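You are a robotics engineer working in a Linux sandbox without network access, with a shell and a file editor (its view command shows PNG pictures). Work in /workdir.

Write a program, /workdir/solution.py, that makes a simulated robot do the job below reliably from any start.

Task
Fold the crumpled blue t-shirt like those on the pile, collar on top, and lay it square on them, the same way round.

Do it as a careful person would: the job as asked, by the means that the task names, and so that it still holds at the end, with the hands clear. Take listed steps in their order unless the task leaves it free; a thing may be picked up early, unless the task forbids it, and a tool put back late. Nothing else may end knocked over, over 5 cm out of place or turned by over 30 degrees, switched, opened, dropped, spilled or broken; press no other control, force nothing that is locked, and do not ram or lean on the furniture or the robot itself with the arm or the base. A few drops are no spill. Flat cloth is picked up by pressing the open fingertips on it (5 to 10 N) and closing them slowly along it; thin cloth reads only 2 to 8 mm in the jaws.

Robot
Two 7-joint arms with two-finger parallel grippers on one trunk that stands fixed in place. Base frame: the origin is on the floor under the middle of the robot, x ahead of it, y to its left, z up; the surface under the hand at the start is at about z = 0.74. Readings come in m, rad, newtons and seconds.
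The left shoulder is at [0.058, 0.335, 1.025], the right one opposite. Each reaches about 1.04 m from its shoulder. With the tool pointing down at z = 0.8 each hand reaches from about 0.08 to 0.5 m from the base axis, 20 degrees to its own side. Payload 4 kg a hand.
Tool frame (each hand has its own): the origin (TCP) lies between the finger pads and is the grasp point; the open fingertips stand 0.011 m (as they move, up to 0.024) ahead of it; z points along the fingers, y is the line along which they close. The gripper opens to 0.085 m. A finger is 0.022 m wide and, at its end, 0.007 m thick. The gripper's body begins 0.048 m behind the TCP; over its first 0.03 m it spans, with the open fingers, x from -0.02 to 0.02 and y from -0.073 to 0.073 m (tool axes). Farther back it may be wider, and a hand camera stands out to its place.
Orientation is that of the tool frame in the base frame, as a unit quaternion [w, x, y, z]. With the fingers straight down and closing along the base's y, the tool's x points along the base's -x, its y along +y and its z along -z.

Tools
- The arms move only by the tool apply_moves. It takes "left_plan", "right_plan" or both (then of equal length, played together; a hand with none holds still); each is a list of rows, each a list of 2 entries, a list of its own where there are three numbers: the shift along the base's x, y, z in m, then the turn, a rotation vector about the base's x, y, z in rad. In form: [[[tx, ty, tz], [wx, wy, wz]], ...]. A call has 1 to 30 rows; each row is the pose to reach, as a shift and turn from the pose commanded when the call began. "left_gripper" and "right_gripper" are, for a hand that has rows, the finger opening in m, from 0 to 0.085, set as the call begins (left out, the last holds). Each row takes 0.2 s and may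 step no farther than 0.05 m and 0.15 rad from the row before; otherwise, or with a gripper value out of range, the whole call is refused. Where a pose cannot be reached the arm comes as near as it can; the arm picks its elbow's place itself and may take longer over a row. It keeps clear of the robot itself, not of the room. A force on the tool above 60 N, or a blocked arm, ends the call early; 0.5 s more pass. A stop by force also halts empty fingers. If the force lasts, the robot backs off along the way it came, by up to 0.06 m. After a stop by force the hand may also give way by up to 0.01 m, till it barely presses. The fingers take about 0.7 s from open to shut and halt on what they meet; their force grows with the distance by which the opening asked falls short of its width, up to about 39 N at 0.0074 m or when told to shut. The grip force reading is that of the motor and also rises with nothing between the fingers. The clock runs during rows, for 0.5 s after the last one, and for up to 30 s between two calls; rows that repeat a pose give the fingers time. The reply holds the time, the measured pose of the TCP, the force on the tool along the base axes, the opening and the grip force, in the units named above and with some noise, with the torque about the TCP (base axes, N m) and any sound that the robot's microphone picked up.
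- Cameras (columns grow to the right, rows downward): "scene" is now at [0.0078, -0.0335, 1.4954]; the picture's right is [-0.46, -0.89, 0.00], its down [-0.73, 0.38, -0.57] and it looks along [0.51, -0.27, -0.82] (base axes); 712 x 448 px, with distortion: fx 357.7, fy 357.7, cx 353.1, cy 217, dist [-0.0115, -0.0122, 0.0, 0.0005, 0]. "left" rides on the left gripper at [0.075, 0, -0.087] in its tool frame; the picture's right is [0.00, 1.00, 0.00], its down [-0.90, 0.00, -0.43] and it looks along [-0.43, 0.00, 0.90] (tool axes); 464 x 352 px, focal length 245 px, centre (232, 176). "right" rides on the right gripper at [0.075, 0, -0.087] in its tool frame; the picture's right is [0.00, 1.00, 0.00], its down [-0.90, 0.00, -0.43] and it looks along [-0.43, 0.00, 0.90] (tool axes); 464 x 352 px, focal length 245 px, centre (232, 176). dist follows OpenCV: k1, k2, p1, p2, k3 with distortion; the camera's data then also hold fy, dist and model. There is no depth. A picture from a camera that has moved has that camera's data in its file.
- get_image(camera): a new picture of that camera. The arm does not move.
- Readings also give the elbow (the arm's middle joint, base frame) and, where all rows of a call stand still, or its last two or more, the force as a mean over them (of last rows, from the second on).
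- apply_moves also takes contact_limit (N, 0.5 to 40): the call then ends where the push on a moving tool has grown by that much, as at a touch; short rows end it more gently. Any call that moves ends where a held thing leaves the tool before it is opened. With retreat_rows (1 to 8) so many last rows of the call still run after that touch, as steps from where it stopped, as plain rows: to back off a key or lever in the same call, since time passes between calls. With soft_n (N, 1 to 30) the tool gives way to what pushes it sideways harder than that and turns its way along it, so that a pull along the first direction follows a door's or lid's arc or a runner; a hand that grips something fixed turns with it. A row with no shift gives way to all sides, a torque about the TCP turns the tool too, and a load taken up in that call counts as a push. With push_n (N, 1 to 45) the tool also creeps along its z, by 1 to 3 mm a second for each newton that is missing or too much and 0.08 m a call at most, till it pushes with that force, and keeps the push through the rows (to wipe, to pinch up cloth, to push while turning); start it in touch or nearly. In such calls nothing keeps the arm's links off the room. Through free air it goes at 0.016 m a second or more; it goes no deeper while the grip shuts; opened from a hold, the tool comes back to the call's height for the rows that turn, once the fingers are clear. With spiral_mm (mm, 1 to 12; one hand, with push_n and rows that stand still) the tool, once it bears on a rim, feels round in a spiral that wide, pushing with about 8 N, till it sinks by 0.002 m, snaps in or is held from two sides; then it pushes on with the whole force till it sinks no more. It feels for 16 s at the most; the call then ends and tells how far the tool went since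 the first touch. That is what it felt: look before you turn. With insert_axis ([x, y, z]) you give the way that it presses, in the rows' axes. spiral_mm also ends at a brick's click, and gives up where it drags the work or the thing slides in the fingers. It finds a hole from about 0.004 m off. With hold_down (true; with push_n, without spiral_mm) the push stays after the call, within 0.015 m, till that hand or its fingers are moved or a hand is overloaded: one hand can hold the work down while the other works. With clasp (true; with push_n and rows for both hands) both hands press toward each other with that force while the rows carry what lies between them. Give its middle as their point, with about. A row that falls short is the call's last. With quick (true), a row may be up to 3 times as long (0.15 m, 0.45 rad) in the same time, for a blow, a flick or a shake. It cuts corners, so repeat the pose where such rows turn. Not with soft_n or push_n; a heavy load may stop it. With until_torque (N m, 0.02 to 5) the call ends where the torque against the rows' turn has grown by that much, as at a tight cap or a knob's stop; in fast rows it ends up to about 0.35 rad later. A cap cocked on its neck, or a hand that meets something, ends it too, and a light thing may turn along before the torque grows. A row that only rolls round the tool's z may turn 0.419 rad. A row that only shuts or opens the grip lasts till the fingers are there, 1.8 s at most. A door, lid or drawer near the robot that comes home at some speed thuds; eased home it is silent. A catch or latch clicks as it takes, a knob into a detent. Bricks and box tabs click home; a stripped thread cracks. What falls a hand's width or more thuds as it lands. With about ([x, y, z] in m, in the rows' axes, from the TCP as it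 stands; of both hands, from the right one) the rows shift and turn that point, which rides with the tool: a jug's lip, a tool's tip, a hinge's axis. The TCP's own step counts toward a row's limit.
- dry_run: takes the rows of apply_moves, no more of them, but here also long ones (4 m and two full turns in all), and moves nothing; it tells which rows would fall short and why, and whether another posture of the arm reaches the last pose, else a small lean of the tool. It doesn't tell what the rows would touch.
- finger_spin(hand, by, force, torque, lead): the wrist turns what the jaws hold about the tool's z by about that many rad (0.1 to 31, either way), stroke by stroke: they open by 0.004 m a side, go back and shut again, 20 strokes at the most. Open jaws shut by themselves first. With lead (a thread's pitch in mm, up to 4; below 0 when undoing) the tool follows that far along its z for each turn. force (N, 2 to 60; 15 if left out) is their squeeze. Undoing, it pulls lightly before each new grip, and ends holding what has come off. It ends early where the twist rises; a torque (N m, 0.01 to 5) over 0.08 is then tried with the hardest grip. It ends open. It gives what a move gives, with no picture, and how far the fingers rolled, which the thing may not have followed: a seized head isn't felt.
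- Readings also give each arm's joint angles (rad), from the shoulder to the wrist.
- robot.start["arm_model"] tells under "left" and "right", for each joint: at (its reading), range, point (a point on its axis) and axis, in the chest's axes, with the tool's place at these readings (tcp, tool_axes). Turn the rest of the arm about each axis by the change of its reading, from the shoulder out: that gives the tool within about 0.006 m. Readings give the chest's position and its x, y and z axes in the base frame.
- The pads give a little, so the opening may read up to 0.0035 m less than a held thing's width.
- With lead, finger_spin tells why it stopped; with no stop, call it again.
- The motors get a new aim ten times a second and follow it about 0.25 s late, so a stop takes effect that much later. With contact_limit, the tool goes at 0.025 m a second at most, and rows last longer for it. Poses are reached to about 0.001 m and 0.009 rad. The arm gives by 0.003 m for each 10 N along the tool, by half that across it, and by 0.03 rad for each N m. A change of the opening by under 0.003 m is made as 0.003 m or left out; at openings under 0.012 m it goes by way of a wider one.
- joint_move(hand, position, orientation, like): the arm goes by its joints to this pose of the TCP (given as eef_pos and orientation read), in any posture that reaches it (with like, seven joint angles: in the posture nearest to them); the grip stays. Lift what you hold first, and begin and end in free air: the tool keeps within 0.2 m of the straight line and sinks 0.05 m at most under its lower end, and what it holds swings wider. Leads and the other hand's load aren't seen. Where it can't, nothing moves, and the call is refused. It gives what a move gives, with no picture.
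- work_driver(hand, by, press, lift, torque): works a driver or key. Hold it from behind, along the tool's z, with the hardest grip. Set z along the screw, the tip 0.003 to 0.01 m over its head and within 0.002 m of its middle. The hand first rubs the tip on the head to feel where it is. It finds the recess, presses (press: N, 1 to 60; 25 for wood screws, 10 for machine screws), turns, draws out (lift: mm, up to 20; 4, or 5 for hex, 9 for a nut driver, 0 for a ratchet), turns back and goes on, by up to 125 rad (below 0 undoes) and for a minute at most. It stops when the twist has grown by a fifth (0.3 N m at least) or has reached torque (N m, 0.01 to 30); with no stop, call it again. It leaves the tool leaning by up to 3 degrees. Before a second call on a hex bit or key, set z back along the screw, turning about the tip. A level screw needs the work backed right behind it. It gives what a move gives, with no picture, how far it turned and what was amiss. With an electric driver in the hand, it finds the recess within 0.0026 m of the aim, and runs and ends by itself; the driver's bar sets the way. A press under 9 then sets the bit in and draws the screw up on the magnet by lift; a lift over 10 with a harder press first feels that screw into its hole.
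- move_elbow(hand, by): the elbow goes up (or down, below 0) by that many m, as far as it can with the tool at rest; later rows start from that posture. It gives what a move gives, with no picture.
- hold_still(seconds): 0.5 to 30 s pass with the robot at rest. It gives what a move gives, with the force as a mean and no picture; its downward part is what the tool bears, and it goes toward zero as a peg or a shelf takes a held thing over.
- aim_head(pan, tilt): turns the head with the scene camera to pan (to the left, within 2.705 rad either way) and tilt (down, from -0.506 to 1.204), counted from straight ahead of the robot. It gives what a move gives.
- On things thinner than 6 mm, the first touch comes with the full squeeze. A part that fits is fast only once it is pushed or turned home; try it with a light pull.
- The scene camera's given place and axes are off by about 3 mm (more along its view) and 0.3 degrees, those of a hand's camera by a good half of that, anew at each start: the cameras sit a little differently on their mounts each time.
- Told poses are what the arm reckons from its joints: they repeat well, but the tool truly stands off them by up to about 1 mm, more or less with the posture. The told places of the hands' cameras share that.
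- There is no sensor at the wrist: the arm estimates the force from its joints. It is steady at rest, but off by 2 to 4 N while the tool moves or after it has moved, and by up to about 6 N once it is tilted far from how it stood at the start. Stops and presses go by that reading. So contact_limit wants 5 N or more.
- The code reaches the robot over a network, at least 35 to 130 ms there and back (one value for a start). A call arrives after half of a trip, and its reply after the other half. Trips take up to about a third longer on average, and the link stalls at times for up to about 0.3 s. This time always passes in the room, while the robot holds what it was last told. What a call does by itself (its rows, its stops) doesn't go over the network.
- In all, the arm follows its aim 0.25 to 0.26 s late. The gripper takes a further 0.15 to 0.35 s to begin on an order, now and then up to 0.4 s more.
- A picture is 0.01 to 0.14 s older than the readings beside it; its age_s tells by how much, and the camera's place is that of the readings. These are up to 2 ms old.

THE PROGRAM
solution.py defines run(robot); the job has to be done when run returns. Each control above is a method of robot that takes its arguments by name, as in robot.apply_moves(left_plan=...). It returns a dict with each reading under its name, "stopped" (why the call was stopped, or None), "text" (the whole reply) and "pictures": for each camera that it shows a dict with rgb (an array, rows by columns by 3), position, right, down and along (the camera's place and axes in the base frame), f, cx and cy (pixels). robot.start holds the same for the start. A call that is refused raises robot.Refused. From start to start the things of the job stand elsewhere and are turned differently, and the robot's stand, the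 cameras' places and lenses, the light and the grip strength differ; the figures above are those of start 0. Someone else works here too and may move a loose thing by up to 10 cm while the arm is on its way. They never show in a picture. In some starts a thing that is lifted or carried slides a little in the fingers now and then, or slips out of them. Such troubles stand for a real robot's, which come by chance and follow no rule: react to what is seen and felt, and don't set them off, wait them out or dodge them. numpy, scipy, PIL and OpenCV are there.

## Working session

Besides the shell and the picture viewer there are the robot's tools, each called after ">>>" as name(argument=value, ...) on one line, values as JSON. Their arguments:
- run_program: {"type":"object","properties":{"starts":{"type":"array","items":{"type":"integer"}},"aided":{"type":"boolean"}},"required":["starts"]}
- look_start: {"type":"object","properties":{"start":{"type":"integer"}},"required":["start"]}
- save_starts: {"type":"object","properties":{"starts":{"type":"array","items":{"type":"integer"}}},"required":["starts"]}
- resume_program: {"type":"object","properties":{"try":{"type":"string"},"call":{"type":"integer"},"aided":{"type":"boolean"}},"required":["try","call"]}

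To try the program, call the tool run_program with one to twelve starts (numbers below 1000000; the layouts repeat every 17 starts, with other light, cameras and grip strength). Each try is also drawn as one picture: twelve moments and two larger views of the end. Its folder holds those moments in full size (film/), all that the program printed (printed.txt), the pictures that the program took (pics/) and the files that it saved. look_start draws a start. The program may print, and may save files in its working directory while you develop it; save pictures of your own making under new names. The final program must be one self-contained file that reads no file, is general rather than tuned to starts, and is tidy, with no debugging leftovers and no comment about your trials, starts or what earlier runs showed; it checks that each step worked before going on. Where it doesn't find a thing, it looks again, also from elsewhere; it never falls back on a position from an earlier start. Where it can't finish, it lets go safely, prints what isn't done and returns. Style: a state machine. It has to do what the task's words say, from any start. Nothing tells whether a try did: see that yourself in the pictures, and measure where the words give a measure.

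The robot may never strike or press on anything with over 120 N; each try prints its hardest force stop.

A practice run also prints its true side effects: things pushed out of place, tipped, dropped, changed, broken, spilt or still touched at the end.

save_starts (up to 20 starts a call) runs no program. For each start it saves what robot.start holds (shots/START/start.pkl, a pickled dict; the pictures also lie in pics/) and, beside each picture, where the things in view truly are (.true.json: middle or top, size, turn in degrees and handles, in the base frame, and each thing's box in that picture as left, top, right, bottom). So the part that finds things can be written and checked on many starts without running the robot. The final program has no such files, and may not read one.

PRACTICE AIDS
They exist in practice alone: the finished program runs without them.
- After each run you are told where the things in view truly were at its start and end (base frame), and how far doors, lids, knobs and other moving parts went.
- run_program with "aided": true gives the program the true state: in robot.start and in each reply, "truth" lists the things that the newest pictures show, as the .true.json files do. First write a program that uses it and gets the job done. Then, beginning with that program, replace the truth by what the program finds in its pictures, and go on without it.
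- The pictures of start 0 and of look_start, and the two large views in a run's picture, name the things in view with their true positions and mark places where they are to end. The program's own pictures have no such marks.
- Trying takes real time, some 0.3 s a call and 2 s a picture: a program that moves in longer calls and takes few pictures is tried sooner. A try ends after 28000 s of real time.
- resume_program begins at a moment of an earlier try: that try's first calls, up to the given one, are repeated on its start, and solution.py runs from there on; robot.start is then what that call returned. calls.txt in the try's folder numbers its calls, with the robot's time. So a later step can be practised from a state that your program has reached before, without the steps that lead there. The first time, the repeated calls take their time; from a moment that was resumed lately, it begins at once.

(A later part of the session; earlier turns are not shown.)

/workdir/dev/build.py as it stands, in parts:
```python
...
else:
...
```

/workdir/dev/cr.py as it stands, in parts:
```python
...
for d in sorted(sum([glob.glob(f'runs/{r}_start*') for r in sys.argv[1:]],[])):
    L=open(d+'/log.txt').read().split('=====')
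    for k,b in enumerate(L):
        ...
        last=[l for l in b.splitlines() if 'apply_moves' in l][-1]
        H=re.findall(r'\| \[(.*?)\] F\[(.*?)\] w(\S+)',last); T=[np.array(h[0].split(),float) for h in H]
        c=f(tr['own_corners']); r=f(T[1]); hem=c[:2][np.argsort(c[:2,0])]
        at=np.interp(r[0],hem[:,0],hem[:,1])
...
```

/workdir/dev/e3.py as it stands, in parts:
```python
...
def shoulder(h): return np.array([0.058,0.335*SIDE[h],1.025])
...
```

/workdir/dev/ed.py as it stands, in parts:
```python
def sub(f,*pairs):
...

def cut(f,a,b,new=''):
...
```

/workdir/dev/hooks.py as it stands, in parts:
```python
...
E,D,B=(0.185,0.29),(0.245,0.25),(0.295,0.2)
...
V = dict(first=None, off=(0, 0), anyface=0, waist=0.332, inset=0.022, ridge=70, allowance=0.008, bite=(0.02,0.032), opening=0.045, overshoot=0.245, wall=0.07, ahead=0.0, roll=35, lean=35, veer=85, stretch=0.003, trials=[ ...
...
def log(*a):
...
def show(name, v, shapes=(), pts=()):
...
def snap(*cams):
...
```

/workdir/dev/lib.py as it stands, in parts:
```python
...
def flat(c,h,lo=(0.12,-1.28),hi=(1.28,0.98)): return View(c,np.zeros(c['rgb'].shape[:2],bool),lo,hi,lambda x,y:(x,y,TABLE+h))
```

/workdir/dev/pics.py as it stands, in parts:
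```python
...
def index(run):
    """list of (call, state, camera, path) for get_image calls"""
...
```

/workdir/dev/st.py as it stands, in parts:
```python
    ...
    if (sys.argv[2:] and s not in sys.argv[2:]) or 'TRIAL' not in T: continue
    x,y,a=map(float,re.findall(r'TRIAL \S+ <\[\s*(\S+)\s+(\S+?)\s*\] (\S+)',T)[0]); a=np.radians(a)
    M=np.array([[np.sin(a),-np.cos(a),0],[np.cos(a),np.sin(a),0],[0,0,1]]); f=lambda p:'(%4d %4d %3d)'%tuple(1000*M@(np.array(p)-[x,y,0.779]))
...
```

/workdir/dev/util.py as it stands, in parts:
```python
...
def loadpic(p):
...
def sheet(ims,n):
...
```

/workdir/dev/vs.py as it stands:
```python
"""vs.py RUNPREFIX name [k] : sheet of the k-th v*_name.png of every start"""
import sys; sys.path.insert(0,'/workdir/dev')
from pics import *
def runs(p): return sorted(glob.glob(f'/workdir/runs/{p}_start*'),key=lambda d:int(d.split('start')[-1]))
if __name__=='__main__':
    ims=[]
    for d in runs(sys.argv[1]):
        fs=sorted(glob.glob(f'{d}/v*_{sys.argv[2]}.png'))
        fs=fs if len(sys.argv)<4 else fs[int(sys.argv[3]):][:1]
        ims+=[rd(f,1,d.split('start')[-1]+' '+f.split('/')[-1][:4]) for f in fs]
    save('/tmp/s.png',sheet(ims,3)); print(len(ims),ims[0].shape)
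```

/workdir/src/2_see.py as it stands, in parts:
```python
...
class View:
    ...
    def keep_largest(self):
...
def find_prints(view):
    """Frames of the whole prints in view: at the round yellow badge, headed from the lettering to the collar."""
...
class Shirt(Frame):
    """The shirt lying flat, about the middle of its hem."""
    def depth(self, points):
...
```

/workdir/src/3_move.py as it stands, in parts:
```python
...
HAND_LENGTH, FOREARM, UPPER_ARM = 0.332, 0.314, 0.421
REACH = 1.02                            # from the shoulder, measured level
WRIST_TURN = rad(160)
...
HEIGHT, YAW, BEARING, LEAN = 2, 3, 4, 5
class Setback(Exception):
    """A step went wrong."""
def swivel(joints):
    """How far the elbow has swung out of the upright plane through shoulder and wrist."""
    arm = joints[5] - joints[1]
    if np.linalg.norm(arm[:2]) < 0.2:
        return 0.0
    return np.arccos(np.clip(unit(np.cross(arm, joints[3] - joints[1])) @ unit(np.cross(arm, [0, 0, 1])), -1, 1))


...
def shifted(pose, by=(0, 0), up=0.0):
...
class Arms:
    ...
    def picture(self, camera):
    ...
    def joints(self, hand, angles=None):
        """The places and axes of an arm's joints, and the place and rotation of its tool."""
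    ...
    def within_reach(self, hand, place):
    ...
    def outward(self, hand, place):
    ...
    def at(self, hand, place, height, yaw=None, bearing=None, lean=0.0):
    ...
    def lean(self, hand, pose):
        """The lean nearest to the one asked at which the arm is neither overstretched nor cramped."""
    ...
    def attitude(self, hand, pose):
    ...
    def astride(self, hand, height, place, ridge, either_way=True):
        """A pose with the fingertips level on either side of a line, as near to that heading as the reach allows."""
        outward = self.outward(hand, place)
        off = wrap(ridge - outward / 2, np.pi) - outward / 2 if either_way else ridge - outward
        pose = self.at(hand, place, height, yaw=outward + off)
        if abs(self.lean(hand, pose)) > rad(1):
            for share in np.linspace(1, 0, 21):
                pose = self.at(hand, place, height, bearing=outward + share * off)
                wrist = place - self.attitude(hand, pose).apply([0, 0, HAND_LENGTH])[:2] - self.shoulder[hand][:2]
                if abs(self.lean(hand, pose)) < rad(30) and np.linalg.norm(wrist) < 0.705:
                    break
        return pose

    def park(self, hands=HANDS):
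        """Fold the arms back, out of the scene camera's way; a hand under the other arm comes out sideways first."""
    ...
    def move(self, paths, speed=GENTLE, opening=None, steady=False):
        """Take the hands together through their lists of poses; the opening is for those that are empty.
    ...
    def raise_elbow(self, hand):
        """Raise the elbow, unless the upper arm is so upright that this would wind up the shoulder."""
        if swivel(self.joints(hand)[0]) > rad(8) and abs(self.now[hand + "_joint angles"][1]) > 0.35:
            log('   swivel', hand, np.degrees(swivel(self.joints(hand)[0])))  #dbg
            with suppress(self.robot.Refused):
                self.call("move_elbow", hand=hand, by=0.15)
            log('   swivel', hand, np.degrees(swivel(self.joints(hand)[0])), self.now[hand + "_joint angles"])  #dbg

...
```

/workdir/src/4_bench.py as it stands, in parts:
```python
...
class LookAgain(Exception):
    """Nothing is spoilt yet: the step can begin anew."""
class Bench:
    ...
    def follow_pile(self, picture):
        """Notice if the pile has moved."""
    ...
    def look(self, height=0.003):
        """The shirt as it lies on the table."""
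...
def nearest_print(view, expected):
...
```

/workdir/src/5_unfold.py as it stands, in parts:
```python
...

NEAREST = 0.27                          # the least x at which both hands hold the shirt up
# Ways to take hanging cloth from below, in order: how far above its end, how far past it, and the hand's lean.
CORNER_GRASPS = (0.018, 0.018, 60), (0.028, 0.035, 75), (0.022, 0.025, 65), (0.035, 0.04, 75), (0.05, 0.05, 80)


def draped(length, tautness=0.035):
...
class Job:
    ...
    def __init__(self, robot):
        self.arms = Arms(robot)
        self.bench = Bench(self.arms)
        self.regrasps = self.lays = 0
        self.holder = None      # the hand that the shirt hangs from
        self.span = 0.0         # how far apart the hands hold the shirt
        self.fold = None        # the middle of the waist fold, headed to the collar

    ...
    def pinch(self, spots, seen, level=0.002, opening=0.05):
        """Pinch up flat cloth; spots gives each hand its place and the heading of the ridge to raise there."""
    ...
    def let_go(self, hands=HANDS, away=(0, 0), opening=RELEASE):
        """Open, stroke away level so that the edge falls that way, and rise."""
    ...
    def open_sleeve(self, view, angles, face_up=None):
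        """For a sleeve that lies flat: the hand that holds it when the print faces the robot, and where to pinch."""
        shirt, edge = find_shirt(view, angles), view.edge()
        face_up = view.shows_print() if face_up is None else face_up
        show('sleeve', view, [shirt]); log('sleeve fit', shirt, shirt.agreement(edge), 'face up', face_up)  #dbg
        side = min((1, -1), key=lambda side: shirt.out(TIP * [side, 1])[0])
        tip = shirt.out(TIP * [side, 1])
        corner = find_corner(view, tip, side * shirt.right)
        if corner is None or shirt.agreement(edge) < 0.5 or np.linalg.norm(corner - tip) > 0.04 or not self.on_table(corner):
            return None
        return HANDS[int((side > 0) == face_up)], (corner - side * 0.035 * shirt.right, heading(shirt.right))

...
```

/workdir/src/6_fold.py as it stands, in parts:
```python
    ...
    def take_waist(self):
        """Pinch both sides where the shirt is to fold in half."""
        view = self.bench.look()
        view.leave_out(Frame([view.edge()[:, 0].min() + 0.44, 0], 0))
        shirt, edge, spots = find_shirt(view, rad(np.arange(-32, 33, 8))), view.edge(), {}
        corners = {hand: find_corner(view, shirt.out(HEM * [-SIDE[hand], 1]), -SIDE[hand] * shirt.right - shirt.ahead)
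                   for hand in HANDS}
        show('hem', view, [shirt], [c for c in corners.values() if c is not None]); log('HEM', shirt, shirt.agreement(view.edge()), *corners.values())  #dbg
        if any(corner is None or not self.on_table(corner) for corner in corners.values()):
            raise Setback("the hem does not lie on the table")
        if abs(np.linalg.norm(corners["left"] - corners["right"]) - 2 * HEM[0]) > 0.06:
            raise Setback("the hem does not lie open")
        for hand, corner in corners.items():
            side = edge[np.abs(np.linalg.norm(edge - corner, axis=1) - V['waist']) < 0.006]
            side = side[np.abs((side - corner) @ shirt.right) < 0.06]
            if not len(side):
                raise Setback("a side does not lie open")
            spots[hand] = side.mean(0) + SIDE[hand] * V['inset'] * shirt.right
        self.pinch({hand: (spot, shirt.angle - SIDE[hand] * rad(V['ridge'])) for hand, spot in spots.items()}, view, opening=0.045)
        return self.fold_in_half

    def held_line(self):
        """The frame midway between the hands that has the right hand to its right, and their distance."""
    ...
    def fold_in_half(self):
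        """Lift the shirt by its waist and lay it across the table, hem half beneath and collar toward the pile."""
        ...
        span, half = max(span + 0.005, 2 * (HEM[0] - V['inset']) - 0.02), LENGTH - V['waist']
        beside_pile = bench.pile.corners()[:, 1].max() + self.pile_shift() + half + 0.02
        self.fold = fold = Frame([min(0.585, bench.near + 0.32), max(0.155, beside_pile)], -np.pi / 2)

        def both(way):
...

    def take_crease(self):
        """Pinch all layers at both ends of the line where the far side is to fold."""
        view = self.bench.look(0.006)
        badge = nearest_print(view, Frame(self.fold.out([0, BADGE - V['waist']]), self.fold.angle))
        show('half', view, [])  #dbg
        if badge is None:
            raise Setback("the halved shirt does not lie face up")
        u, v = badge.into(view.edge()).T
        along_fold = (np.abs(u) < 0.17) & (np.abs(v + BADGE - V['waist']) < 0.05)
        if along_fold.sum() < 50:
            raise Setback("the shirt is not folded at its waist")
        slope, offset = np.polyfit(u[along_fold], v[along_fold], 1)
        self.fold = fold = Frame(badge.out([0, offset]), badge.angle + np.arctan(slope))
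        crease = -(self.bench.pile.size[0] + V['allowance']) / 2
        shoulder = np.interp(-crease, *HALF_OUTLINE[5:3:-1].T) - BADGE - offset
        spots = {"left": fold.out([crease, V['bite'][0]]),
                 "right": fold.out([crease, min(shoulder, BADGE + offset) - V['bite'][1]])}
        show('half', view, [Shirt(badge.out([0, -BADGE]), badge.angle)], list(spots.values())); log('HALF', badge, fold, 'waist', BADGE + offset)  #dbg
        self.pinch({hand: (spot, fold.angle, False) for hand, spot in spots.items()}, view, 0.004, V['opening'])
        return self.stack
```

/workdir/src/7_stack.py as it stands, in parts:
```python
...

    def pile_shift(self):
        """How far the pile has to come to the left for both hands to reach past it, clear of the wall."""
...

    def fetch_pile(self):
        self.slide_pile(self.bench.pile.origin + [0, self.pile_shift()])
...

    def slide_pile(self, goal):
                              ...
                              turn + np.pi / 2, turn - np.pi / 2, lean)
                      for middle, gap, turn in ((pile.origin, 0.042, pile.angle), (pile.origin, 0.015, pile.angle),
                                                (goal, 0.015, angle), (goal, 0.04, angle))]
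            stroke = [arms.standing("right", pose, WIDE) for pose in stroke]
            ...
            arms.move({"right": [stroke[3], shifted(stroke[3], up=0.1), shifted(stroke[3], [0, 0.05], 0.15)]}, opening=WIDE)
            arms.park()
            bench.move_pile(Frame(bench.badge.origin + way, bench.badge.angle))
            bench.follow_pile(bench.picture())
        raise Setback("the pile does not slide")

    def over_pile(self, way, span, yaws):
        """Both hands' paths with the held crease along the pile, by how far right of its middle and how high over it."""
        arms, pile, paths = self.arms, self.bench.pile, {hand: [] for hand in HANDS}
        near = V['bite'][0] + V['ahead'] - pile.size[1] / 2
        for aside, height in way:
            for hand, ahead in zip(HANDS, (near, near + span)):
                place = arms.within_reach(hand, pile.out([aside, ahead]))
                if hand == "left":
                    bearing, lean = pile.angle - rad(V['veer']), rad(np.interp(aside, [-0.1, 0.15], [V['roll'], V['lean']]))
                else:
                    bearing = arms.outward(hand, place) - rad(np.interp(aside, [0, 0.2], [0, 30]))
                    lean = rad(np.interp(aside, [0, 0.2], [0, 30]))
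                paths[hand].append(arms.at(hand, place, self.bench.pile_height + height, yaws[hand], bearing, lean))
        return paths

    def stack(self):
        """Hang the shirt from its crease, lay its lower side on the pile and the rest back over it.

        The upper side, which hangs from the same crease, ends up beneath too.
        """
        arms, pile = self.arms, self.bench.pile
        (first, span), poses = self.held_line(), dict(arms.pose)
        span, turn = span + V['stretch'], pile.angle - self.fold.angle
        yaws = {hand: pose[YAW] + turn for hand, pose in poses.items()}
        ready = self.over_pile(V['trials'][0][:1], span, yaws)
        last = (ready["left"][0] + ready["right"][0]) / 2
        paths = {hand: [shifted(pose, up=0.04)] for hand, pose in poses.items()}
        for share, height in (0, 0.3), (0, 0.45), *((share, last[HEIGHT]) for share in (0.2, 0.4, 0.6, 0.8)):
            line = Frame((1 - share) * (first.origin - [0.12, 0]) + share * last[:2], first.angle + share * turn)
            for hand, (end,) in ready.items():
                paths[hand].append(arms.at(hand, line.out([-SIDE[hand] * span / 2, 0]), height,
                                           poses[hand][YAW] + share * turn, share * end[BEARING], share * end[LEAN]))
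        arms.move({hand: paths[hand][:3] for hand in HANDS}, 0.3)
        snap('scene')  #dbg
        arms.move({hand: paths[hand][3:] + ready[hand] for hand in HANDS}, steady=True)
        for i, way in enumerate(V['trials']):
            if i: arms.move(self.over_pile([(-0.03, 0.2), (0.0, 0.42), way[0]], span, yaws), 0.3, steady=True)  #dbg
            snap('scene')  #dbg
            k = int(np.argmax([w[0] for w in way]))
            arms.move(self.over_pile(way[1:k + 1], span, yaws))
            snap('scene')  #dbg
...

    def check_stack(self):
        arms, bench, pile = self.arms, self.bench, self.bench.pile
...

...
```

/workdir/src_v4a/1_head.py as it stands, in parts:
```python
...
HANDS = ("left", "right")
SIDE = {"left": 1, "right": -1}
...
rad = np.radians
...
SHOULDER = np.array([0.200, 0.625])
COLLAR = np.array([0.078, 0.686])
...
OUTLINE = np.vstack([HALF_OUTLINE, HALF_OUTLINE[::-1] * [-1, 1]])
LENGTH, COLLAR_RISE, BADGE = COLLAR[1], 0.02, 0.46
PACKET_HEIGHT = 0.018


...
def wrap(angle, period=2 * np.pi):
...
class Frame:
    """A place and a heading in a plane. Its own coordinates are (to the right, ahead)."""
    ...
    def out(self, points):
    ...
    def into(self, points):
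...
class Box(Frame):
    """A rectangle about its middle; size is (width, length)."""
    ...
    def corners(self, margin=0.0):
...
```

```bash
cd /workdir && cat > dev/sp.py <<'E'
"""sp.py RUN starts: for each spread: hanging picture, laid picture, fit view, and which corners are held"""
import sys,re,ast; sys.path.insert(0,'/workdir/dev')
from vs import *
ims=[]
for s in sys.argv[2:]:
    d=f'/workdir/runs/{sys.argv[1]}_start{s}'; I=index(d.split('/')[-1])
    for b in open(d+'/log.txt').read().split('====='):
        if not b.startswith(' spread') or 'sleeve fit' not in b: continue
        P=re.findall(r'#(\d+) pic scene ?(\{.*\})?',b)[:2]; n=int(P[1][0])
        l=[x for x in b[:b.index(f'#{n} pic')].splitlines() if '| [' in x][-1]; T=[np.array(h.split(),float)+[0,0,.74] for h in re.findall(r'\| \[(.*?)\] F',l)]
        if P[1][1]:
            t=ast.literal_eval(P[1][1]); C=np.array(t['own_corners']+[t['neck']])
            print(s,n,[(['hemL','hemR','tipL','tipR','neck'][np.linalg.norm(C-h,axis=1).argmin()],round(np.linalg.norm(C-h,axis=1).min(),3)) for h in T],re.search('sleeve fit.*',b).group(0))
        f=[x[4] for x in I if x[0]==n][0]; im=cv2.imread(f)[20:380,110:590]; cv2.putText(im,f'{s} #{n}',(3,15),0,.55,(0,255,255)); ims.append(im)
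cv2.imwrite('/tmp/s.png',sheet(ims,4))
E
python dev/sp.py 015 34 35 37 42 49 48 | sed 's/np.float64//g'
```

```text
34 45 [('tipR', (0.038)), ('tipL', (0.043))] sleeve fit <[1.418 0.163] -167.1 []> 0.0975 face up 0.0
34 94 [('hemL', (0.166)), ('neck', (0.037))] sleeve fit <[ 1.081 -0.19 ] 123.5 []> 0.35 face up 0.0
34 150 [('hemR', (0.016)), ('tipR', (0.033))] sleeve fit <[1.055 0.414] -121.8 []> 0.71 face up 1.0
34 186 [('hemL', (0.044)), ('tipL', (0.029))] sleeve fit <[1.025 0.438] -129.2 []> 0.78 face up 0.0
35 45 [('tipR', (0.033)), ('tipL', (0.05))] sleeve fit <[1.001 0.676] -107.8 []> 0.3775 face up 1.0
35 95 [('hemR', (0.034)), ('tipR', (0.087))] sleeve fit <[0.985 0.469] -124.0 []> 0.3775 face up 1.0
35 133 [('tipL', (0.031)), ('hemL', (0.024))] sleeve fit <[ 0.974 -0.081] 128.3 []> 0.735 face up 1.0
35 170 [('tipR', (0.029)), ('hemR', (0.041))] sleeve fit <[ 0.963 -0.089] 131.4 []> 0.8325 face up 0.0
37 48 [('tipR', (0.006)), ('tipL', (0.017))] sleeve fit <[ 1.133 -0.228] 109.6 []> 0.36 face up 0.0
37 93 [('tipR', (0.028)), ('hemR', (0.037))] sleeve fit <[ 1.072 -0.162] 131.3 []> 0.835 face up 0.0
42 44 [('tipR', (0.015)), ('tipL', (0.016))] sleeve fit <[ 1.051 -0.472] 117.8 []> 0.4375 face up 0.0
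42 121 [('tipR', (0.05)), ('hemR', (0.096))] sleeve fit <[ 0.941 -0.48 ] 126.2 []> 0.83 face up 0.0
49 46 [('tipR', (0.02)), ('tipL', (0.013))] sleeve fit <[ 1.083 -0.139] 109.1 []> 0.465 face up 0.0
49 80 [('tipR', (0.003)), ('hemR', (0.024))] sleeve fit <[ 1.067 -0.08 ] 131.9 []> 0.8025 face up 0.0
49 189 [('hemL', (0.129)), ('neck', (0.039))] sleeve fit <[1.032 0.578] -100.0 []> 0.365 face up 0.0
48 51 [('hemL', (0.035)), ('tipL', (0.03))] sleeve fit <[1.093 0.259] -127.5 []> 0.6225 face up 0.0
48 107 [('hemL', (0.037)), ('tipL', (0.047))] sleeve fit <[1.07  0.214] -136.0 []> 0.895 face up 0.0
```

View /tmp/s.png

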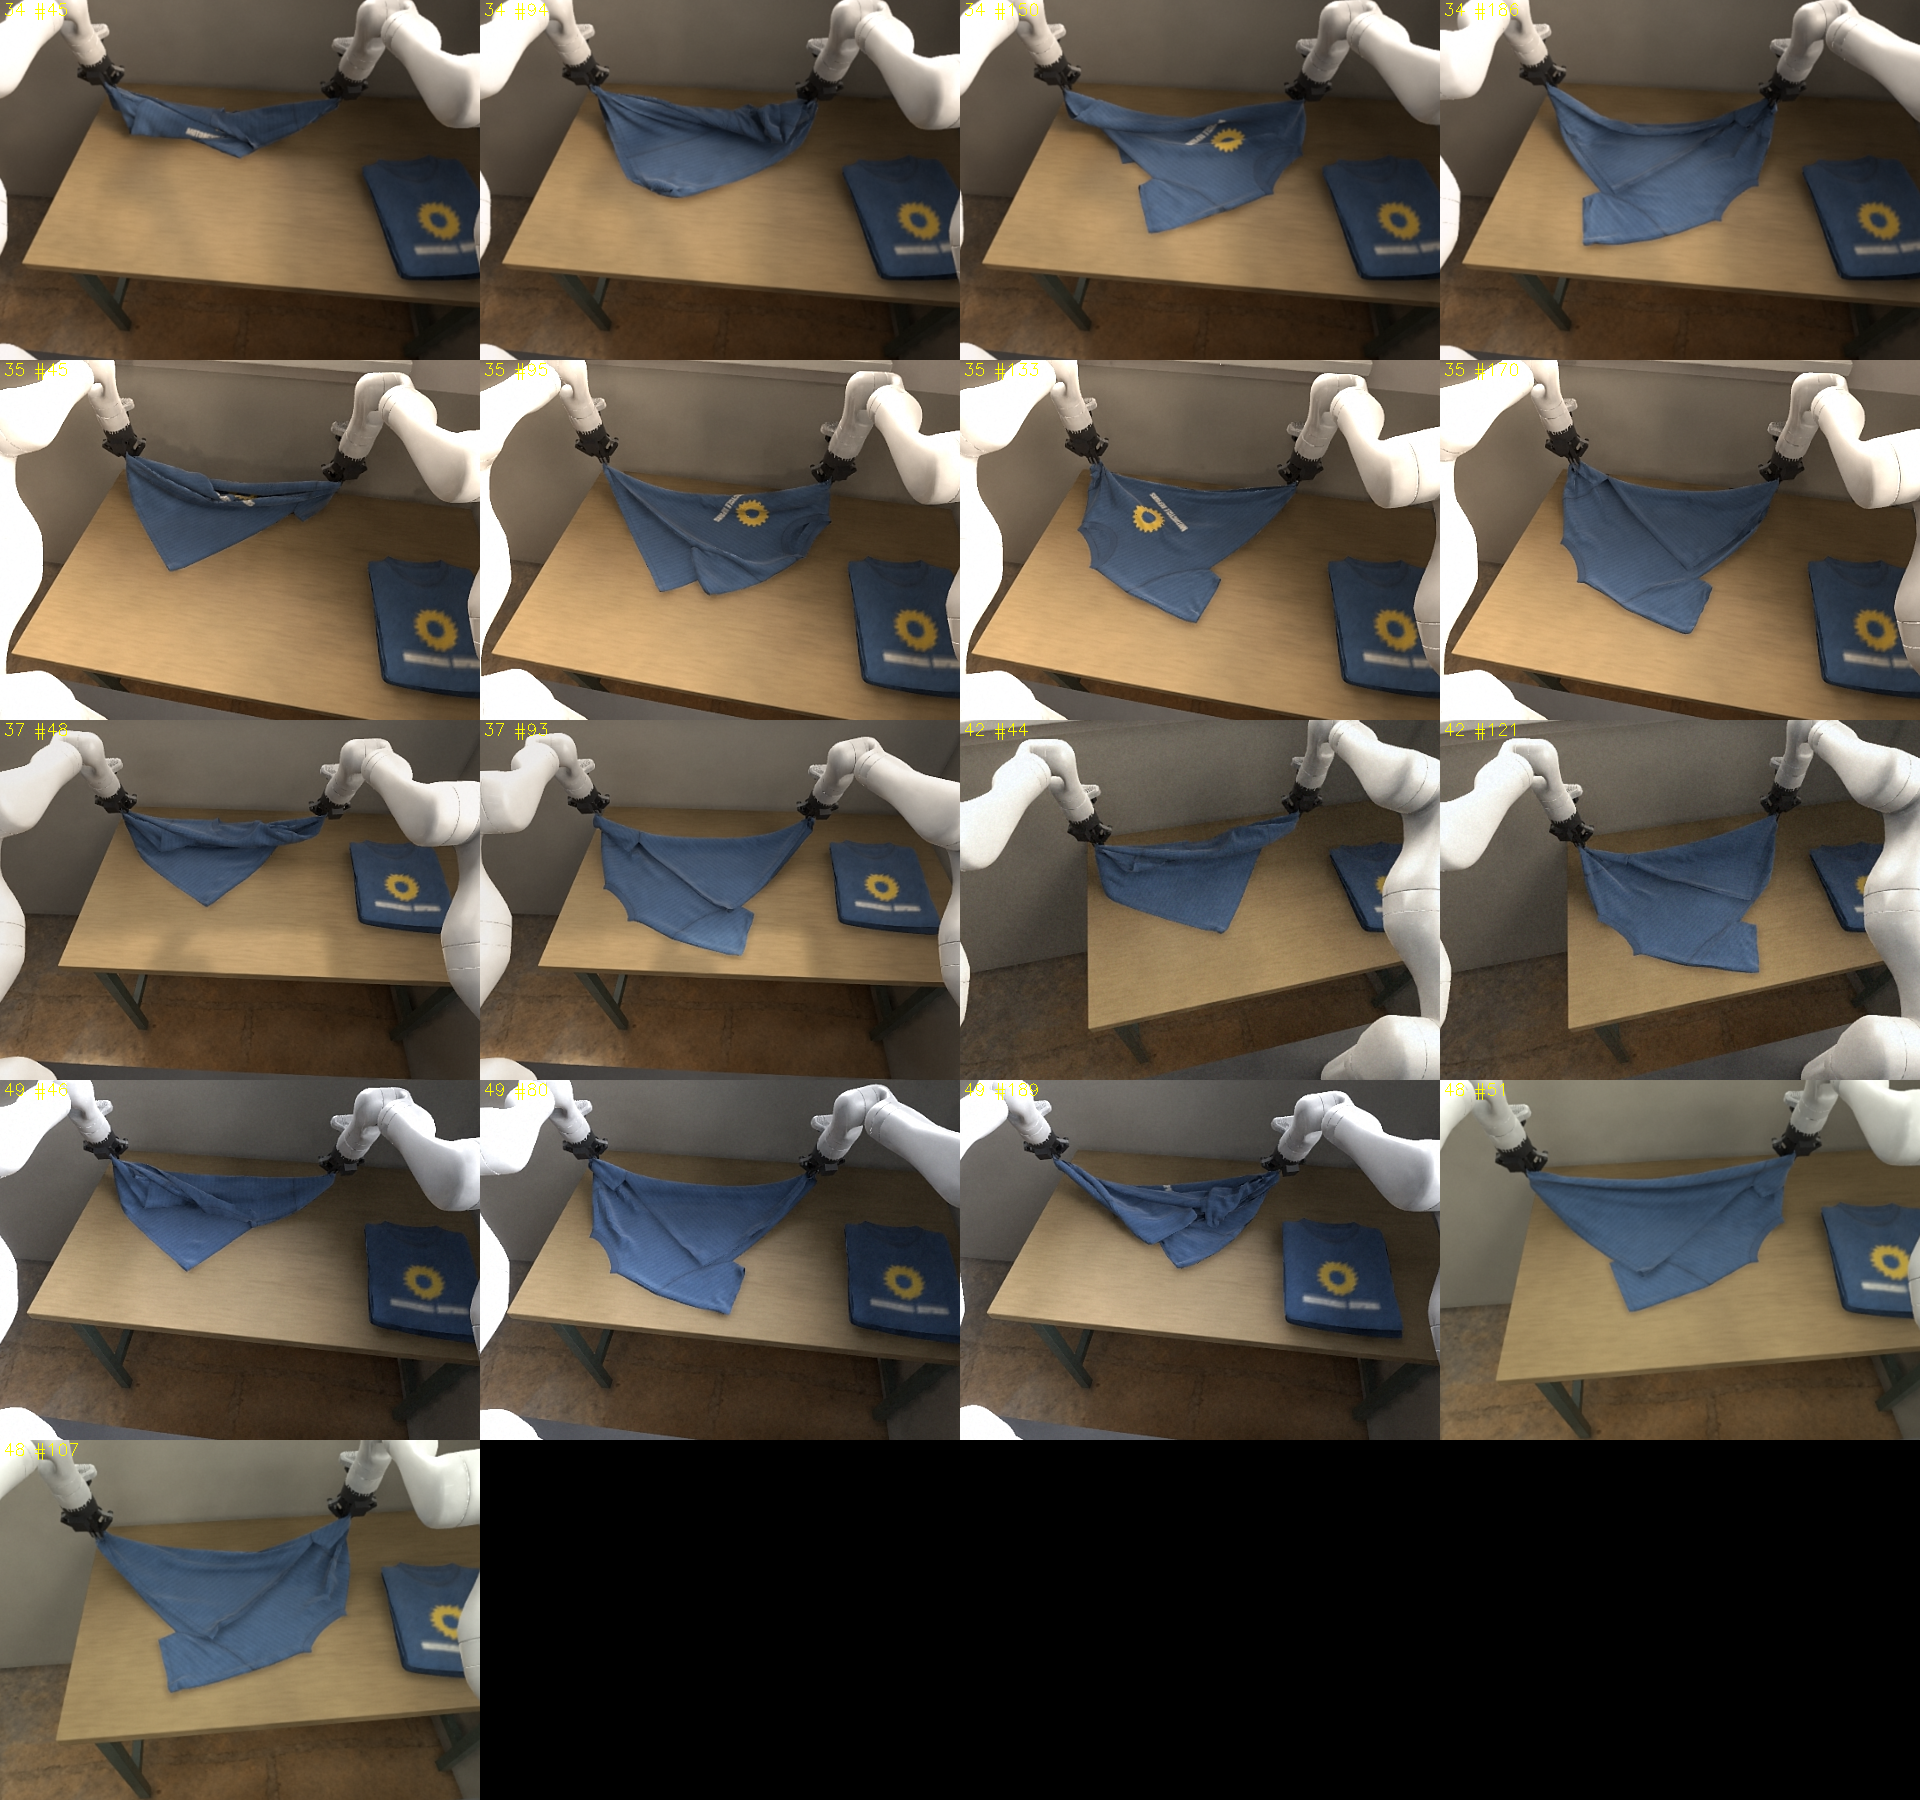

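```bash
cd /workdir && cp -r src src_v4b && python - <<'E'
import sys; sys.path.insert(0,'dev')
from ed import *
sub('3',"""        pose = self.at(hand, place, height, yaw=outward + off)
        if abs(self.lean(hand, pose)) > rad(1):
            for share in np.linspace(1, 0, 21):
                pose = self.at(hand, place, height, bearing=outward + share * off)
                wrist = place - self.attitude(hand, pose).apply([0, 0, HAND_LENGTH])[:2] - self.shoulder[hand][:2]
                if abs(self.lean(hand, pose)) < rad(30) and np.linalg.norm(wrist) < 0.705:
                    break
        return pose
""","""        pose = self.at(hand, place, height, yaw=outward + off)
        if abs(self.lean(hand, pose)) < rad(1):
            return pose
        for turn in off + rad(sorted(range(-90, 91, 3), key=abs)):
            pose = self.at(hand, place, height, outward + turn, outward + wrap(turn, np.pi))
            wrist = place - self.attitude(hand, pose).apply([0, 0, HAND_LENGTH])[:2] - self.shoulder[hand][:2]
            if abs(self.lean(hand, pose)) < rad(30) and np.linalg.norm(wrist) < 0.702 and abs(turn) < WRIST_TURN:
                return pose
        return self.at(hand, place, height)
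""",
"""    if np.linalg.norm(arm[:2]) < 0.2:
        return 0.0""","""    if np.linalg.norm(arm[:2]) < 0.2 or np.linalg.norm(arm) > 0.715:
        return 0.0""",
'''        """Raise the elbow, unless the upper arm is so upright that this would wind up the shoulder."""
        if swivel(self.joints(hand)[0]) > rad(8) and abs(self.now[hand + "_joint angles"][1]) > 0.35:''',
'''        """Raise the elbow, unless the upper arm is so upright that this would wind up the shoulder."""
        if swivel(self.joints(hand)[0]) > rad(10) and abs(self.now[hand + "_joint angles"][1]) > 0.35:''')
E
cat dev/ed.py; grep -h "swivel" runs/015_*/log.txt | wc -l; grep -B3 -A1 "a side does not" runs/015_start48/log.txt | cut -c1-330; python dev/vs.py 015 hem
```

```text
def sub(f,*pairs):
    import glob
    f=glob.glob('/workdir/src/'+f+'*')[0] if len(f)==1 else f
    s=open(f).read()
    for a,b in zip(pairs[::2],pairs[1::2]):
        assert a in s,(f,a); s=s.replace(a,b)
    open(f,'w').write(s)

def cut(f,a,b,new=''):
    import glob
    f=glob.glob('/workdir/src/'+f+'*')[0]; s=open(f).read(); i=s.index(a); j=s.index(b,i) if b else len(s); open(f,'w').write(s[:i]+new+s[j:])
66
===== take_waist call 77.0 wall 2051.7057
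 #78 pic scene {'centre': [0.765, -0.063, 0.752], 'top_z': 0.8, 'corners': [[0.876, -0.327, 0.742], [0.901, 0.267, 0.747], [0.431, 0.141, 0.742], [0.545, -0.287, 0.755]], 'own_corners': [[0.431, 0.141, 0.742], [0.547, -0.285, 0.743], [0.855, -0.343, 0.743], [0.894, 0.246, 0.746]], 'neck': [0.836, -0.104, 0.746]} 
HEM <[ 0.471 -0.09 ] 6.5 []> 0.605 [0.445, 0.1425] [0.555, -0.2825]
SETBACK a side does not lie open
 #79 pic scene {'centre': [0.765, -0.063, 0.752], 'top_z': 0.8, 'corners': [[0.876, -0.327, 0.742], [0.901, 0.267, 0.747], [0.431, 0.141, 0.742], [0.545, -0.287, 0.755]], 'own_corners': [[0.431, 0.141, 0.742], [0.547, -0.285, 0.743], [0.855, -0.343, 0.743], [0.894, 0.246, 0.746]], 'neck': [0.836, -0.104, 0.746]} 
12 (324, 524, 3)
```

View /tmp/s.png

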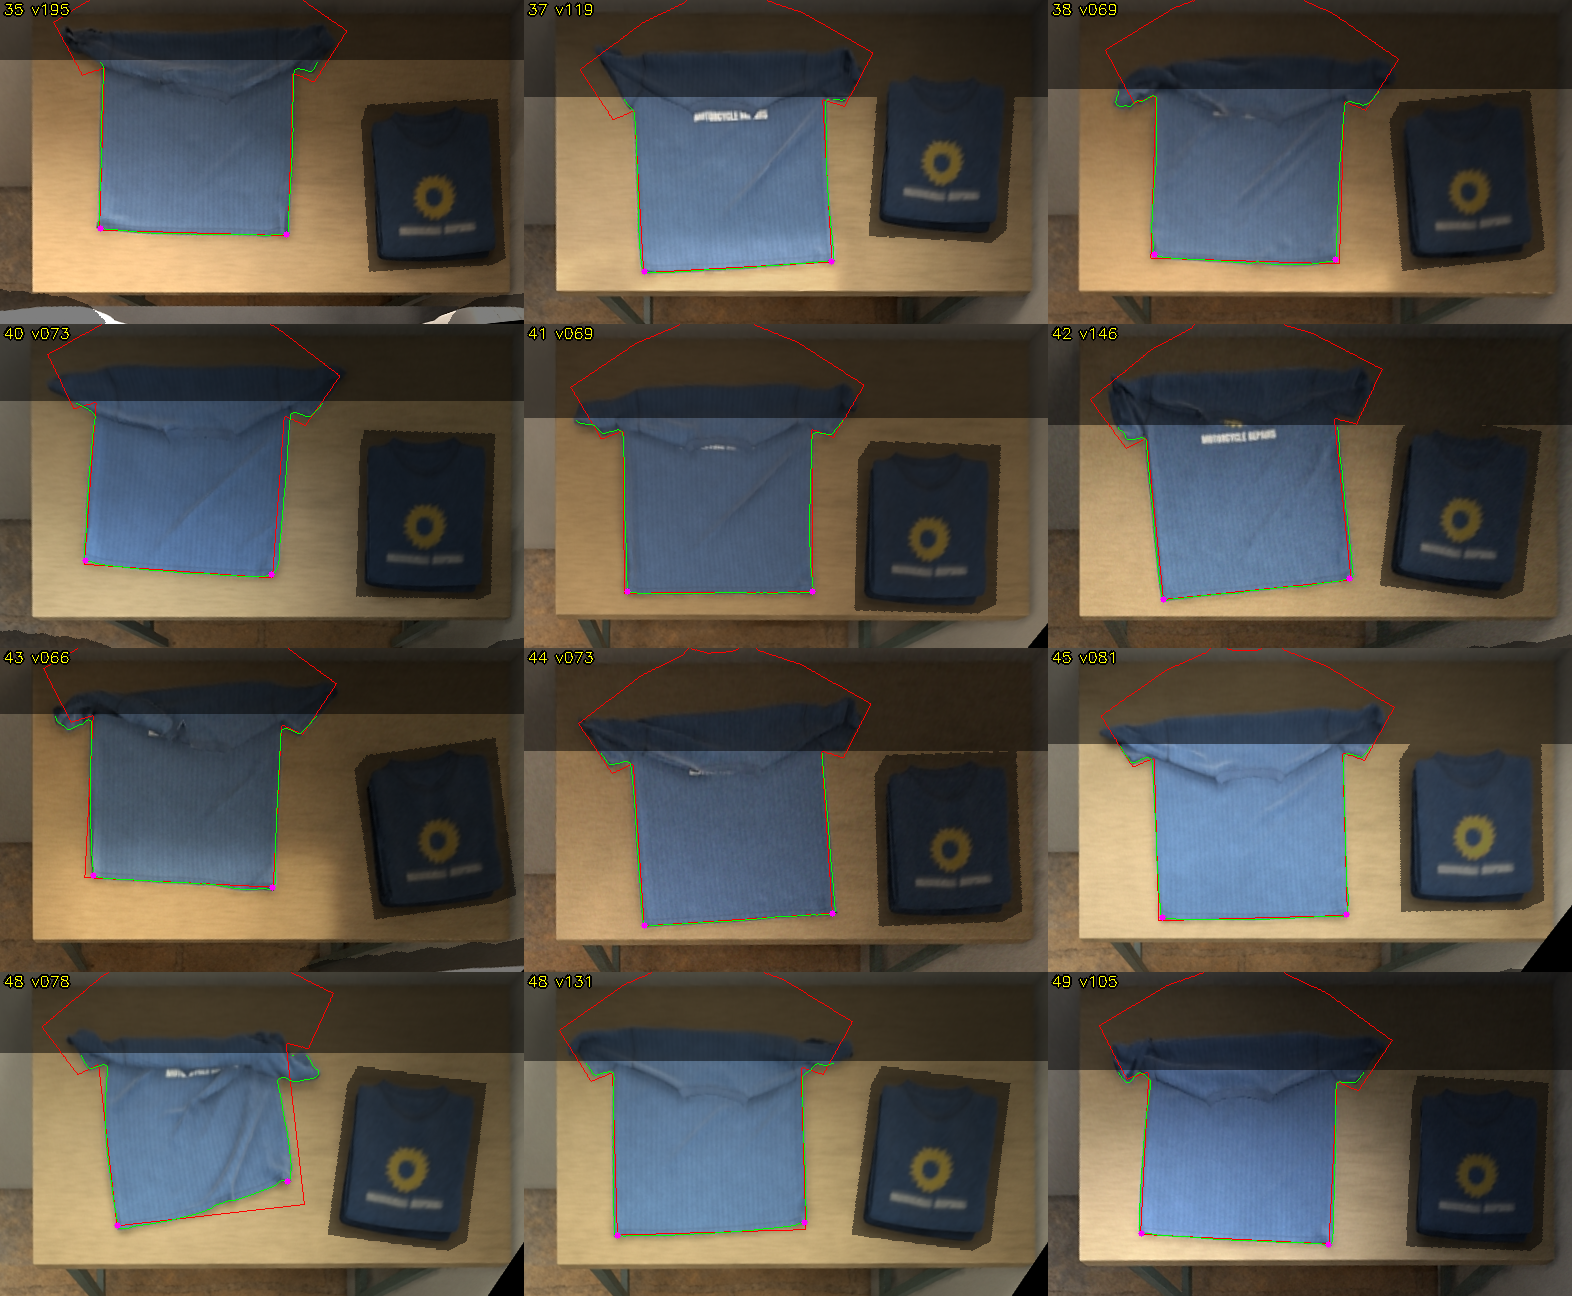

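```bash
cd /workdir && python - <<'E'
import sys; sys.path.insert(0,'dev')
from ed import *
sub('1',"""LENGTH, COLLAR_RISE, BADGE = COLLAR[1], 0.02, 0.46
PACKET_HEIGHT = 0.018
""","""LENGTH, BADGE, WAIST = COLLAR[1], 0.46, 0.328
PACKET_HEIGHT = 0.024
""")
sub('5',"""NEAREST = 0.27                          # the least x at which both hands hold the shirt up
""","""NEAREST = 0.27                          # the least x at which both hands hold the shirt up
BITE = 0.021                            # how far within an edge it is pinched
TWO_LAYERS = 0.0036                     # the least that a ridge of the halved shirt reads in the jaws
OVERSHOOT = 0.245                       # how far past the pile's middle the hands draw the hanging shirt
""")
sub('6',"V['waist']","WAIST","V['inset']","BITE","rad(V['ridge'])","rad(72)",
"self.pile_shift() + half + 0.02","self.pile_shift() + half + 0.012",
"min(0.585, bench.near + 0.32)","min(0.575, bench.near + 0.32)")
cut('6',"    def take_crease(self):",None,'''    def take_crease(self):
        """Pinch all layers at both ends of the line where the far side is to fold."""
        view = self.bench.look(0.006)
        badge = nearest_print(view, Frame(self.fold.out([0, BADGE - WAIST]), self.fold.angle))
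        show('half', view, [])  #dbg
        if badge is None:
            raise Setback("the halved shirt does not lie face up")
        shirt, edge = Shirt(badge.out([0, -BADGE]), badge.angle), view.edge()
        across, up = shirt.into(edge).T
        along_fold = (np.abs(across) < 0.17) & (np.abs(up - WAIST) < 0.05)
        along_collar = (np.abs(across) < 0.13) & (up > BADGE)
        if min(along_fold.sum(), along_collar.sum()) < 10:
            raise Setback("the shirt is not folded at its waist")
        slope, waist = np.polyfit(across[along_fold], up[along_fold], 1)
        self.fold = fold = Frame(shirt.out([0, waist]), shirt.angle + np.arctan(slope))
        log('HALF', badge, fold, 'collar', np.percentile(shirt.depth(edge[along_collar]), [0, 10, 50, 90, 100]), along_collar.sum(), 'waist', waist)  #dbg
        if not -0.035 < waist - WAIST < 0.01 or abs(slope) > 0.1:
            raise Setback("the waist fold is out of place")
        if np.percentile(np.abs(shirt.depth(edge[along_collar])), 90) > 0.025:
            raise Setback("the shoulders do not lie flat")
        crease = -self.bench.pile.size[0] / 2 - 0.004
        shoulder = np.interp(-crease, [COLLAR[0], SHOULDER[0]], [COLLAR[1] - 0.011, SHOULDER[1]]) - waist
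        spots = {"left": fold.out([crease, BITE]), "right": fold.out([crease, min(shoulder, waist) - 0.032])}
        show('half', view, [shirt], list(spots.values()))  #dbg
        self.pinch({hand: (spot, fold.angle, False) for hand, spot in spots.items()}, view, 0.004, 0.045)
        self.pinches += 1
        if self.arms.now["right_width"] < TWO_LAYERS and self.pinches < 3:
            raise LookAgain("the fingers caught the upper layer only")
        return self.stack

''')
sub('6',"""        arms.park()
        return self.fetch_pile""","""        arms.park()
        self.pinches = 0
        return self.fetch_pile""")
sub('5',"self.regrasps = self.lays = 0","self.regrasps = self.pinches = 0\n        self.stacked = False    # whether the shirt lies on the pile\n        self.neat = False       # whether it has been seen to lie neatly there")
cut('7',"    def pile_shift(self):","    def fetch_pile(self):",'''    def shortfall(self):
        """How far to the left the pile must come for both hands to reach past it, clear of the wall."""
        pile = self.bench.pile
        ends = pile.out([[OVERSHOOT, ahead * (pile.size[1] / 2 - BITE)] for ahead in (-1, 1)])
        x, y = ends[0] - self.arms.shoulder["left"][:2]
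        return max(-y - np.sqrt((REACH - 0.05) ** 2 - x ** 2), self.bench.right + 0.08 - ends[:, 1].min())

    def pile_shift(self):
        """As much of that as leaves the halved shirt room beside the pile."""
        room = self.bench.left - self.bench.pile.corners()[:, 1].max() - (LENGTH - WAIST) - 0.025
        shift = min(self.shortfall(), room)
        return shift if shift > 0.02 else 0.0

''')
sub('7',"(pile.origin, 0.015, pile.angle)","(pile.origin, 0.025, pile.angle)","(goal, 0.015, angle), (goal, 0.04, angle)","(goal, 0.025, angle), (goal, 0.05, angle)")
cut('7',"    def over_pile(self","    def check_stack(self):",'''    def over_pile(self, way, span, yaws):
        """Both hands' paths with the held crease along the pile, by how far right of its middle and how high over it."""
        arms, pile, paths = self.arms, self.bench.pile, {hand: [] for hand in HANDS}
        near = BITE + 0.003 - pile.size[1] / 2
        for aside, height in way:
            for hand, ahead in zip(HANDS, (near, near + span)):
                place = arms.within_reach(hand, pile.out([aside, ahead]))
                if hand == "left":
                    bearing, lean = pile.angle - rad(85), rad(35)
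                else:
                    lean = rad(np.interp(aside, [0, 0.2], [0, 30]))
                    bearing = arms.outward(hand, place) - lean
                paths[hand].append(arms.at(hand, place, self.bench.pile_height + height, yaws[hand], bearing, lean))
        return paths

    def stack(self):
        """Hang the shirt from its crease, draw its lower side onto the pile and lay the rest back over it.

        The upper side, which hangs from the same crease, ends up beneath too.
        """
        arms, pile = self.arms, self.bench.pile
        (first, span), poses = self.held_line(), dict(arms.pose)
        span, turn = span + 0.003, pile.angle - self.fold.angle
        yaws = {hand: pose[YAW] + turn for hand, pose in poses.items()}
        ready = self.over_pile([(V['land'] - 0.02, V['top'])], span, yaws)
        last = (ready["left"][0] + ready["right"][0]) / 2
        paths = {hand: [shifted(pose, up=0.04)] for hand, pose in poses.items()}
        for share, height in (0, 0.3), (0, 0.45), *((share, last[HEIGHT]) for share in (0.2, 0.4, 0.6, 0.8)):
            line = Frame((1 - share) * (first.origin - [0.12, 0]) + share * last[:2], first.angle + share * turn)
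            for hand, (end,) in ready.items():
                place = line.out([-SIDE[hand] * span / 2, 0])
                bearing = (1 - share) * arms.outward(hand, place) + share * end[BEARING]
                paths[hand].append(arms.at(hand, place, height, poses[hand][YAW] + share * turn, bearing, share * end[LEAN]))
        arms.move({hand: paths[hand][:3] for hand in HANDS}, 0.3)
        snap('scene')  #dbg
        arms.move({hand: paths[hand][3:] + ready[hand] for hand in HANDS}, steady=True)
        self.bench.follow_pile(self.bench.picture())
        short = np.clip(self.shortfall(), 0, 0.07)
        height = 0.25 + 0.5 * short
        arms.move(self.over_pile([(V['land'], 0.36), (V['land'] + 0.1, height + 0.01), (OVERSHOOT - short, height)], span, yaws))
        snap('scene')  #dbg
        back = self.over_pile([(0.175, 0.235), (0.09, 0.22), (-0.02, 0.135), (-0.087, 0.065), (-pile.size[0] / 2, 0.024)],
                              span, yaws)
        # The upright hand stops short: it strokes its end of the crease outward as it leaves.
        back["right"][-1] = shifted(back["right"][-1], 0.013 * pile.right)
        arms.move(back)
        snap('scene', *HANDS); log('TRIAL', 0, pile)  #dbg
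        self.stacked = True
        self.let_go(HANDS, -0.04 * pile.right, 0.035)
        return self.check_stack

''')
E
cat dev/lib.py | head -40; cat dev/draw.py
```

```text
import sys; sys.path.insert(0,'/workdir/dev')
from pics import index, lab, rd
from util import loadpic, save, sheet, start as load_start
exec(compile(open('/workdir/solution.py').read(),'/workdir/solution.py','exec'))
def log(*a): pass
def flat(c,h,lo=(0.12,-1.28),hi=(1.28,0.98)): return View(c,np.zeros(c['rgb'].shape[:2],bool),lo,hi,lambda x,y:(x,y,TABLE+h))

def draw(v,shapes=(),pts=(),k=2):
    im=v.rgb.copy(); im[~v.known]//=2; im=cv2.resize(im,None,fx=k,fy=k,interpolation=cv2.INTER_CUBIC)
    P=(np.argwhere(np.ones(im.shape[:2]))-(k-1)/2)*v.STEP/k+v.low
    for s in shapes:
        m=((s.depth(P) if isinstance(s,Shirt) else -s.beyond(P))>0).reshape(im.shape[:2]); im[m&grown(~m,1)]=(255,0,0) if isinstance(s,Shirt) else (255,255,0)
    e=np.round((v.edge()-v.low)/v.STEP*k).astype(int); im[e[:,0],e[:,1]]=(0,255,0)
    for p in pts: cv2.circle(im,tuple(np.round((p[:2]-v.low)[::-1]/v.STEP*k).astype(int).tolist()),3,(255,0,255),-1)
    return im[::-1,::-1].copy()
```

```bash
cd /workdir && sed -i "s/^V = dict(.*/V = dict(first=None, off=(0, 0), anyface=0, land=-0.28, top=0.47)/" dev/hooks.py && python dev/build.py dev && cat > dev/t_chk.py <<'E'
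import sys,re,glob; exec(open('/workdir/dev/lib.py').read())
for d in sorted(sum([glob.glob(f'/workdir/runs/{r}_start*') for r in sys.argv[1:]],[])):
    T=open(d+'/log.txt').read(); I=index(d.split('/')[-1])
    for x in [x for x in I if x[1]=='take_crease' and x[3]=='scene'][:1]:
        v=flat(loadpic(x[4]),0.006); B=[b for b in find_prints(v) if abs(b.angle+1.57)<0.5]
        if not B: print(d[-11:],'no half badge'); continue
        sh=Shirt(B[0].out([0,-BADGE]),B[0].angle); e=v.keep_largest().edge(); a,u=sh.into(e).T; m=(abs(a)<0.13)&(u>BADGE)&(u<0.705)
        print(d[-11:],'collar',np.percentile(sh.depth(e[m]),[0,10,50,90,100]).round(3),m.sum(),'top',u[m].max().round(3))
    for x in [x for x in I if x[1]=='check_stack' and x[3]=='right'][:1]:
        px,py,a=map(float,re.findall(r'TRIAL \S+ <\[\s*(\S+)\s+(\S+?)\s*\] (\S+)',T)[0]); pile=Box([px,py],rad(a),(0.275,0.344))
        v=flat(loadpic(x[4]),0.037+0.024); B=find_prints(v); v=flat(loadpic(x[4]),0.037+0.012); e=v.keep_largest().edge(); u,w=pile.into(e).T
        print('      STACK badge',pile.into(B[0].origin).round(3) if B else None,B and round(np.degrees(B[0].angle-pile.angle),1),'u',u.min().round(3),u.max().round(3),'v',w.min().round(3),w.max().round(3),'sh',w[abs(u)>0.115].max().round(3))
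E
python dev/t_chk.py 014 015
```

```text
1349 lines
014_start17 no half badge
014_start18 collar [-0.     0.003  0.009  0.014  0.018] 104 top 0.676
014_start20 collar [0.007 0.009 0.012 0.014 0.016] 104 top 0.674
      STACK badge [-0.    -0.023] 1.9 u -0.148 0.154 v -0.236 0.19 sh 0.171
014_start21 collar [0.005 0.006 0.01  0.017 0.019] 104 top 0.677
      STACK badge [ 0.002 -0.018] 0.9 u -0.149 0.152 v -0.182 0.196 sh 0.175
014_start23 collar [-0.     0.004  0.009  0.014  0.018] 105 top 0.678
014_start29 collar [0.004 0.005 0.007 0.01  0.012] 104 top 0.68
      STACK badge [-0.011 -0.023] -0.2 u -0.153 0.133 v -0.188 0.186 sh 0.164
014_start33 collar [0.007 0.008 0.011 0.015 0.016] 104 top 0.676
      STACK badge [-0.013 -0.023] 0.8 u -0.153 0.148 v -0.175 0.185 sh 0.169
015_start37 collar [0.002 0.005 0.008 0.015 0.018] 104 top 0.682
      STACK badge [ 0.016 -0.044] -2.6 u -0.143 0.146 v -0.273 0.17 sh 0.16
015_start38 collar [-0.004  0.003  0.009  0.012  0.013] 104 top 0.68
      STACK badge [ 0.014 -0.034] 0.6 u -0.149 0.145 v -0.174 0.18 sh 0.165
015_start40 collar [0.    0.003 0.007 0.011 0.014] 104 top 0.682
015_start41 collar [0.002 0.004 0.01  0.013 0.016] 104 top 0.676
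      STACK badge [ 0.017 -0.041] -7.8 u -0.14 0.152 v -0.242 0.17 sh 0.148
015_start42 collar [0.004 0.005 0.009 0.012 0.014] 104 top 0.679
015_start43 no half badge
015_start44 collar [0.004 0.006 0.01  0.015 0.017] 104 top 0.679
      STACK badge [ 0.007 -0.02 ] -1.4 u -0.149 0.143 v -0.208 0.191 sh 0.172
015_start45 collar [-0.005 -0.002  0.005  0.007  0.008] 104 top 0.684
015_start48 collar [-0.004  0.004  0.011  0.019  0.023] 105 top 0.677
015_start49 no half badge
```

```bash
cd /workdir && for f in runs/*/log.txt; do awk -v f=$f '/=====/{s=$2} /PILE MOVED/ && s!="fetch_pile" && s!="return_pile"{print f,s,$0}' $f; done | cut -c1-150 | head -30; grep -l "has moved" runs/*/printed.txt | wc -l; ls runs | wc -l;  grep -h "" runs/01[0-5]*/printed.txt | cut -c1-70 | sed 's/row [0-9]*/row/' | sort | uniq -c | sort -rn | head -30
```

```text
0
96
     10 lay_by_hem: the shirt does not swing far enough
      7 fold_hem: the fingers caught no cloth
      5 ^^^^^^^^^^^^^^^^^^^^^^^
      5 ValueError: max() iterable argument is empty
      5   File "solution.py", line 502, in move
      5     legs = max(map(len, paths.values()))
      5 
      3 take_lowest: could not take the lowest corner
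      3 take_crease: the halved shirt does not lie face up
      2 stack: stopped in row (right hand): the force on the tool passed it
      2 return_pile: stopped in row (right hand): the held thing left the to
      2 raise_shirt: a hand fell short of its aim
      1 take_waist: the hem does not lie on the table
      1 take_waist: a side does not lie open
      1 take_lowest: stopped in row (left hand): the held thing left the too
      1 survey: no pile in sight
      1 stack: row steps farther than a row can; nothing moved
      1 spread: stopped in row (left hand): the held thing left the tool; t
      1 raise_shirt: stopped in row (right hand): the held thing left the to
      1 pick_up: the fingers caught no cloth
      1 pick_up: the cloth slipped out of the fingers
      1 lay_by_hem: stopped in row (right hand): the force on the tool passe
      1 lay_by_hem: stopped in row (left hand): the force on the tool passed
      1 fold_sides: the fingers caught no cloth
      1 fold_sides: stopped in row (left hand): the arm was blocked; the co
      1 fold_hem: stopped in row (right hand): the held thing left the tool;
      1 fold_hem: stopped in row (right hand): the arm was blocked; the comm
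      1 fetch_pile: stopped in row (right hand): the held thing left the too
      1 check_stack: the packet does not lie face up on the pile
```

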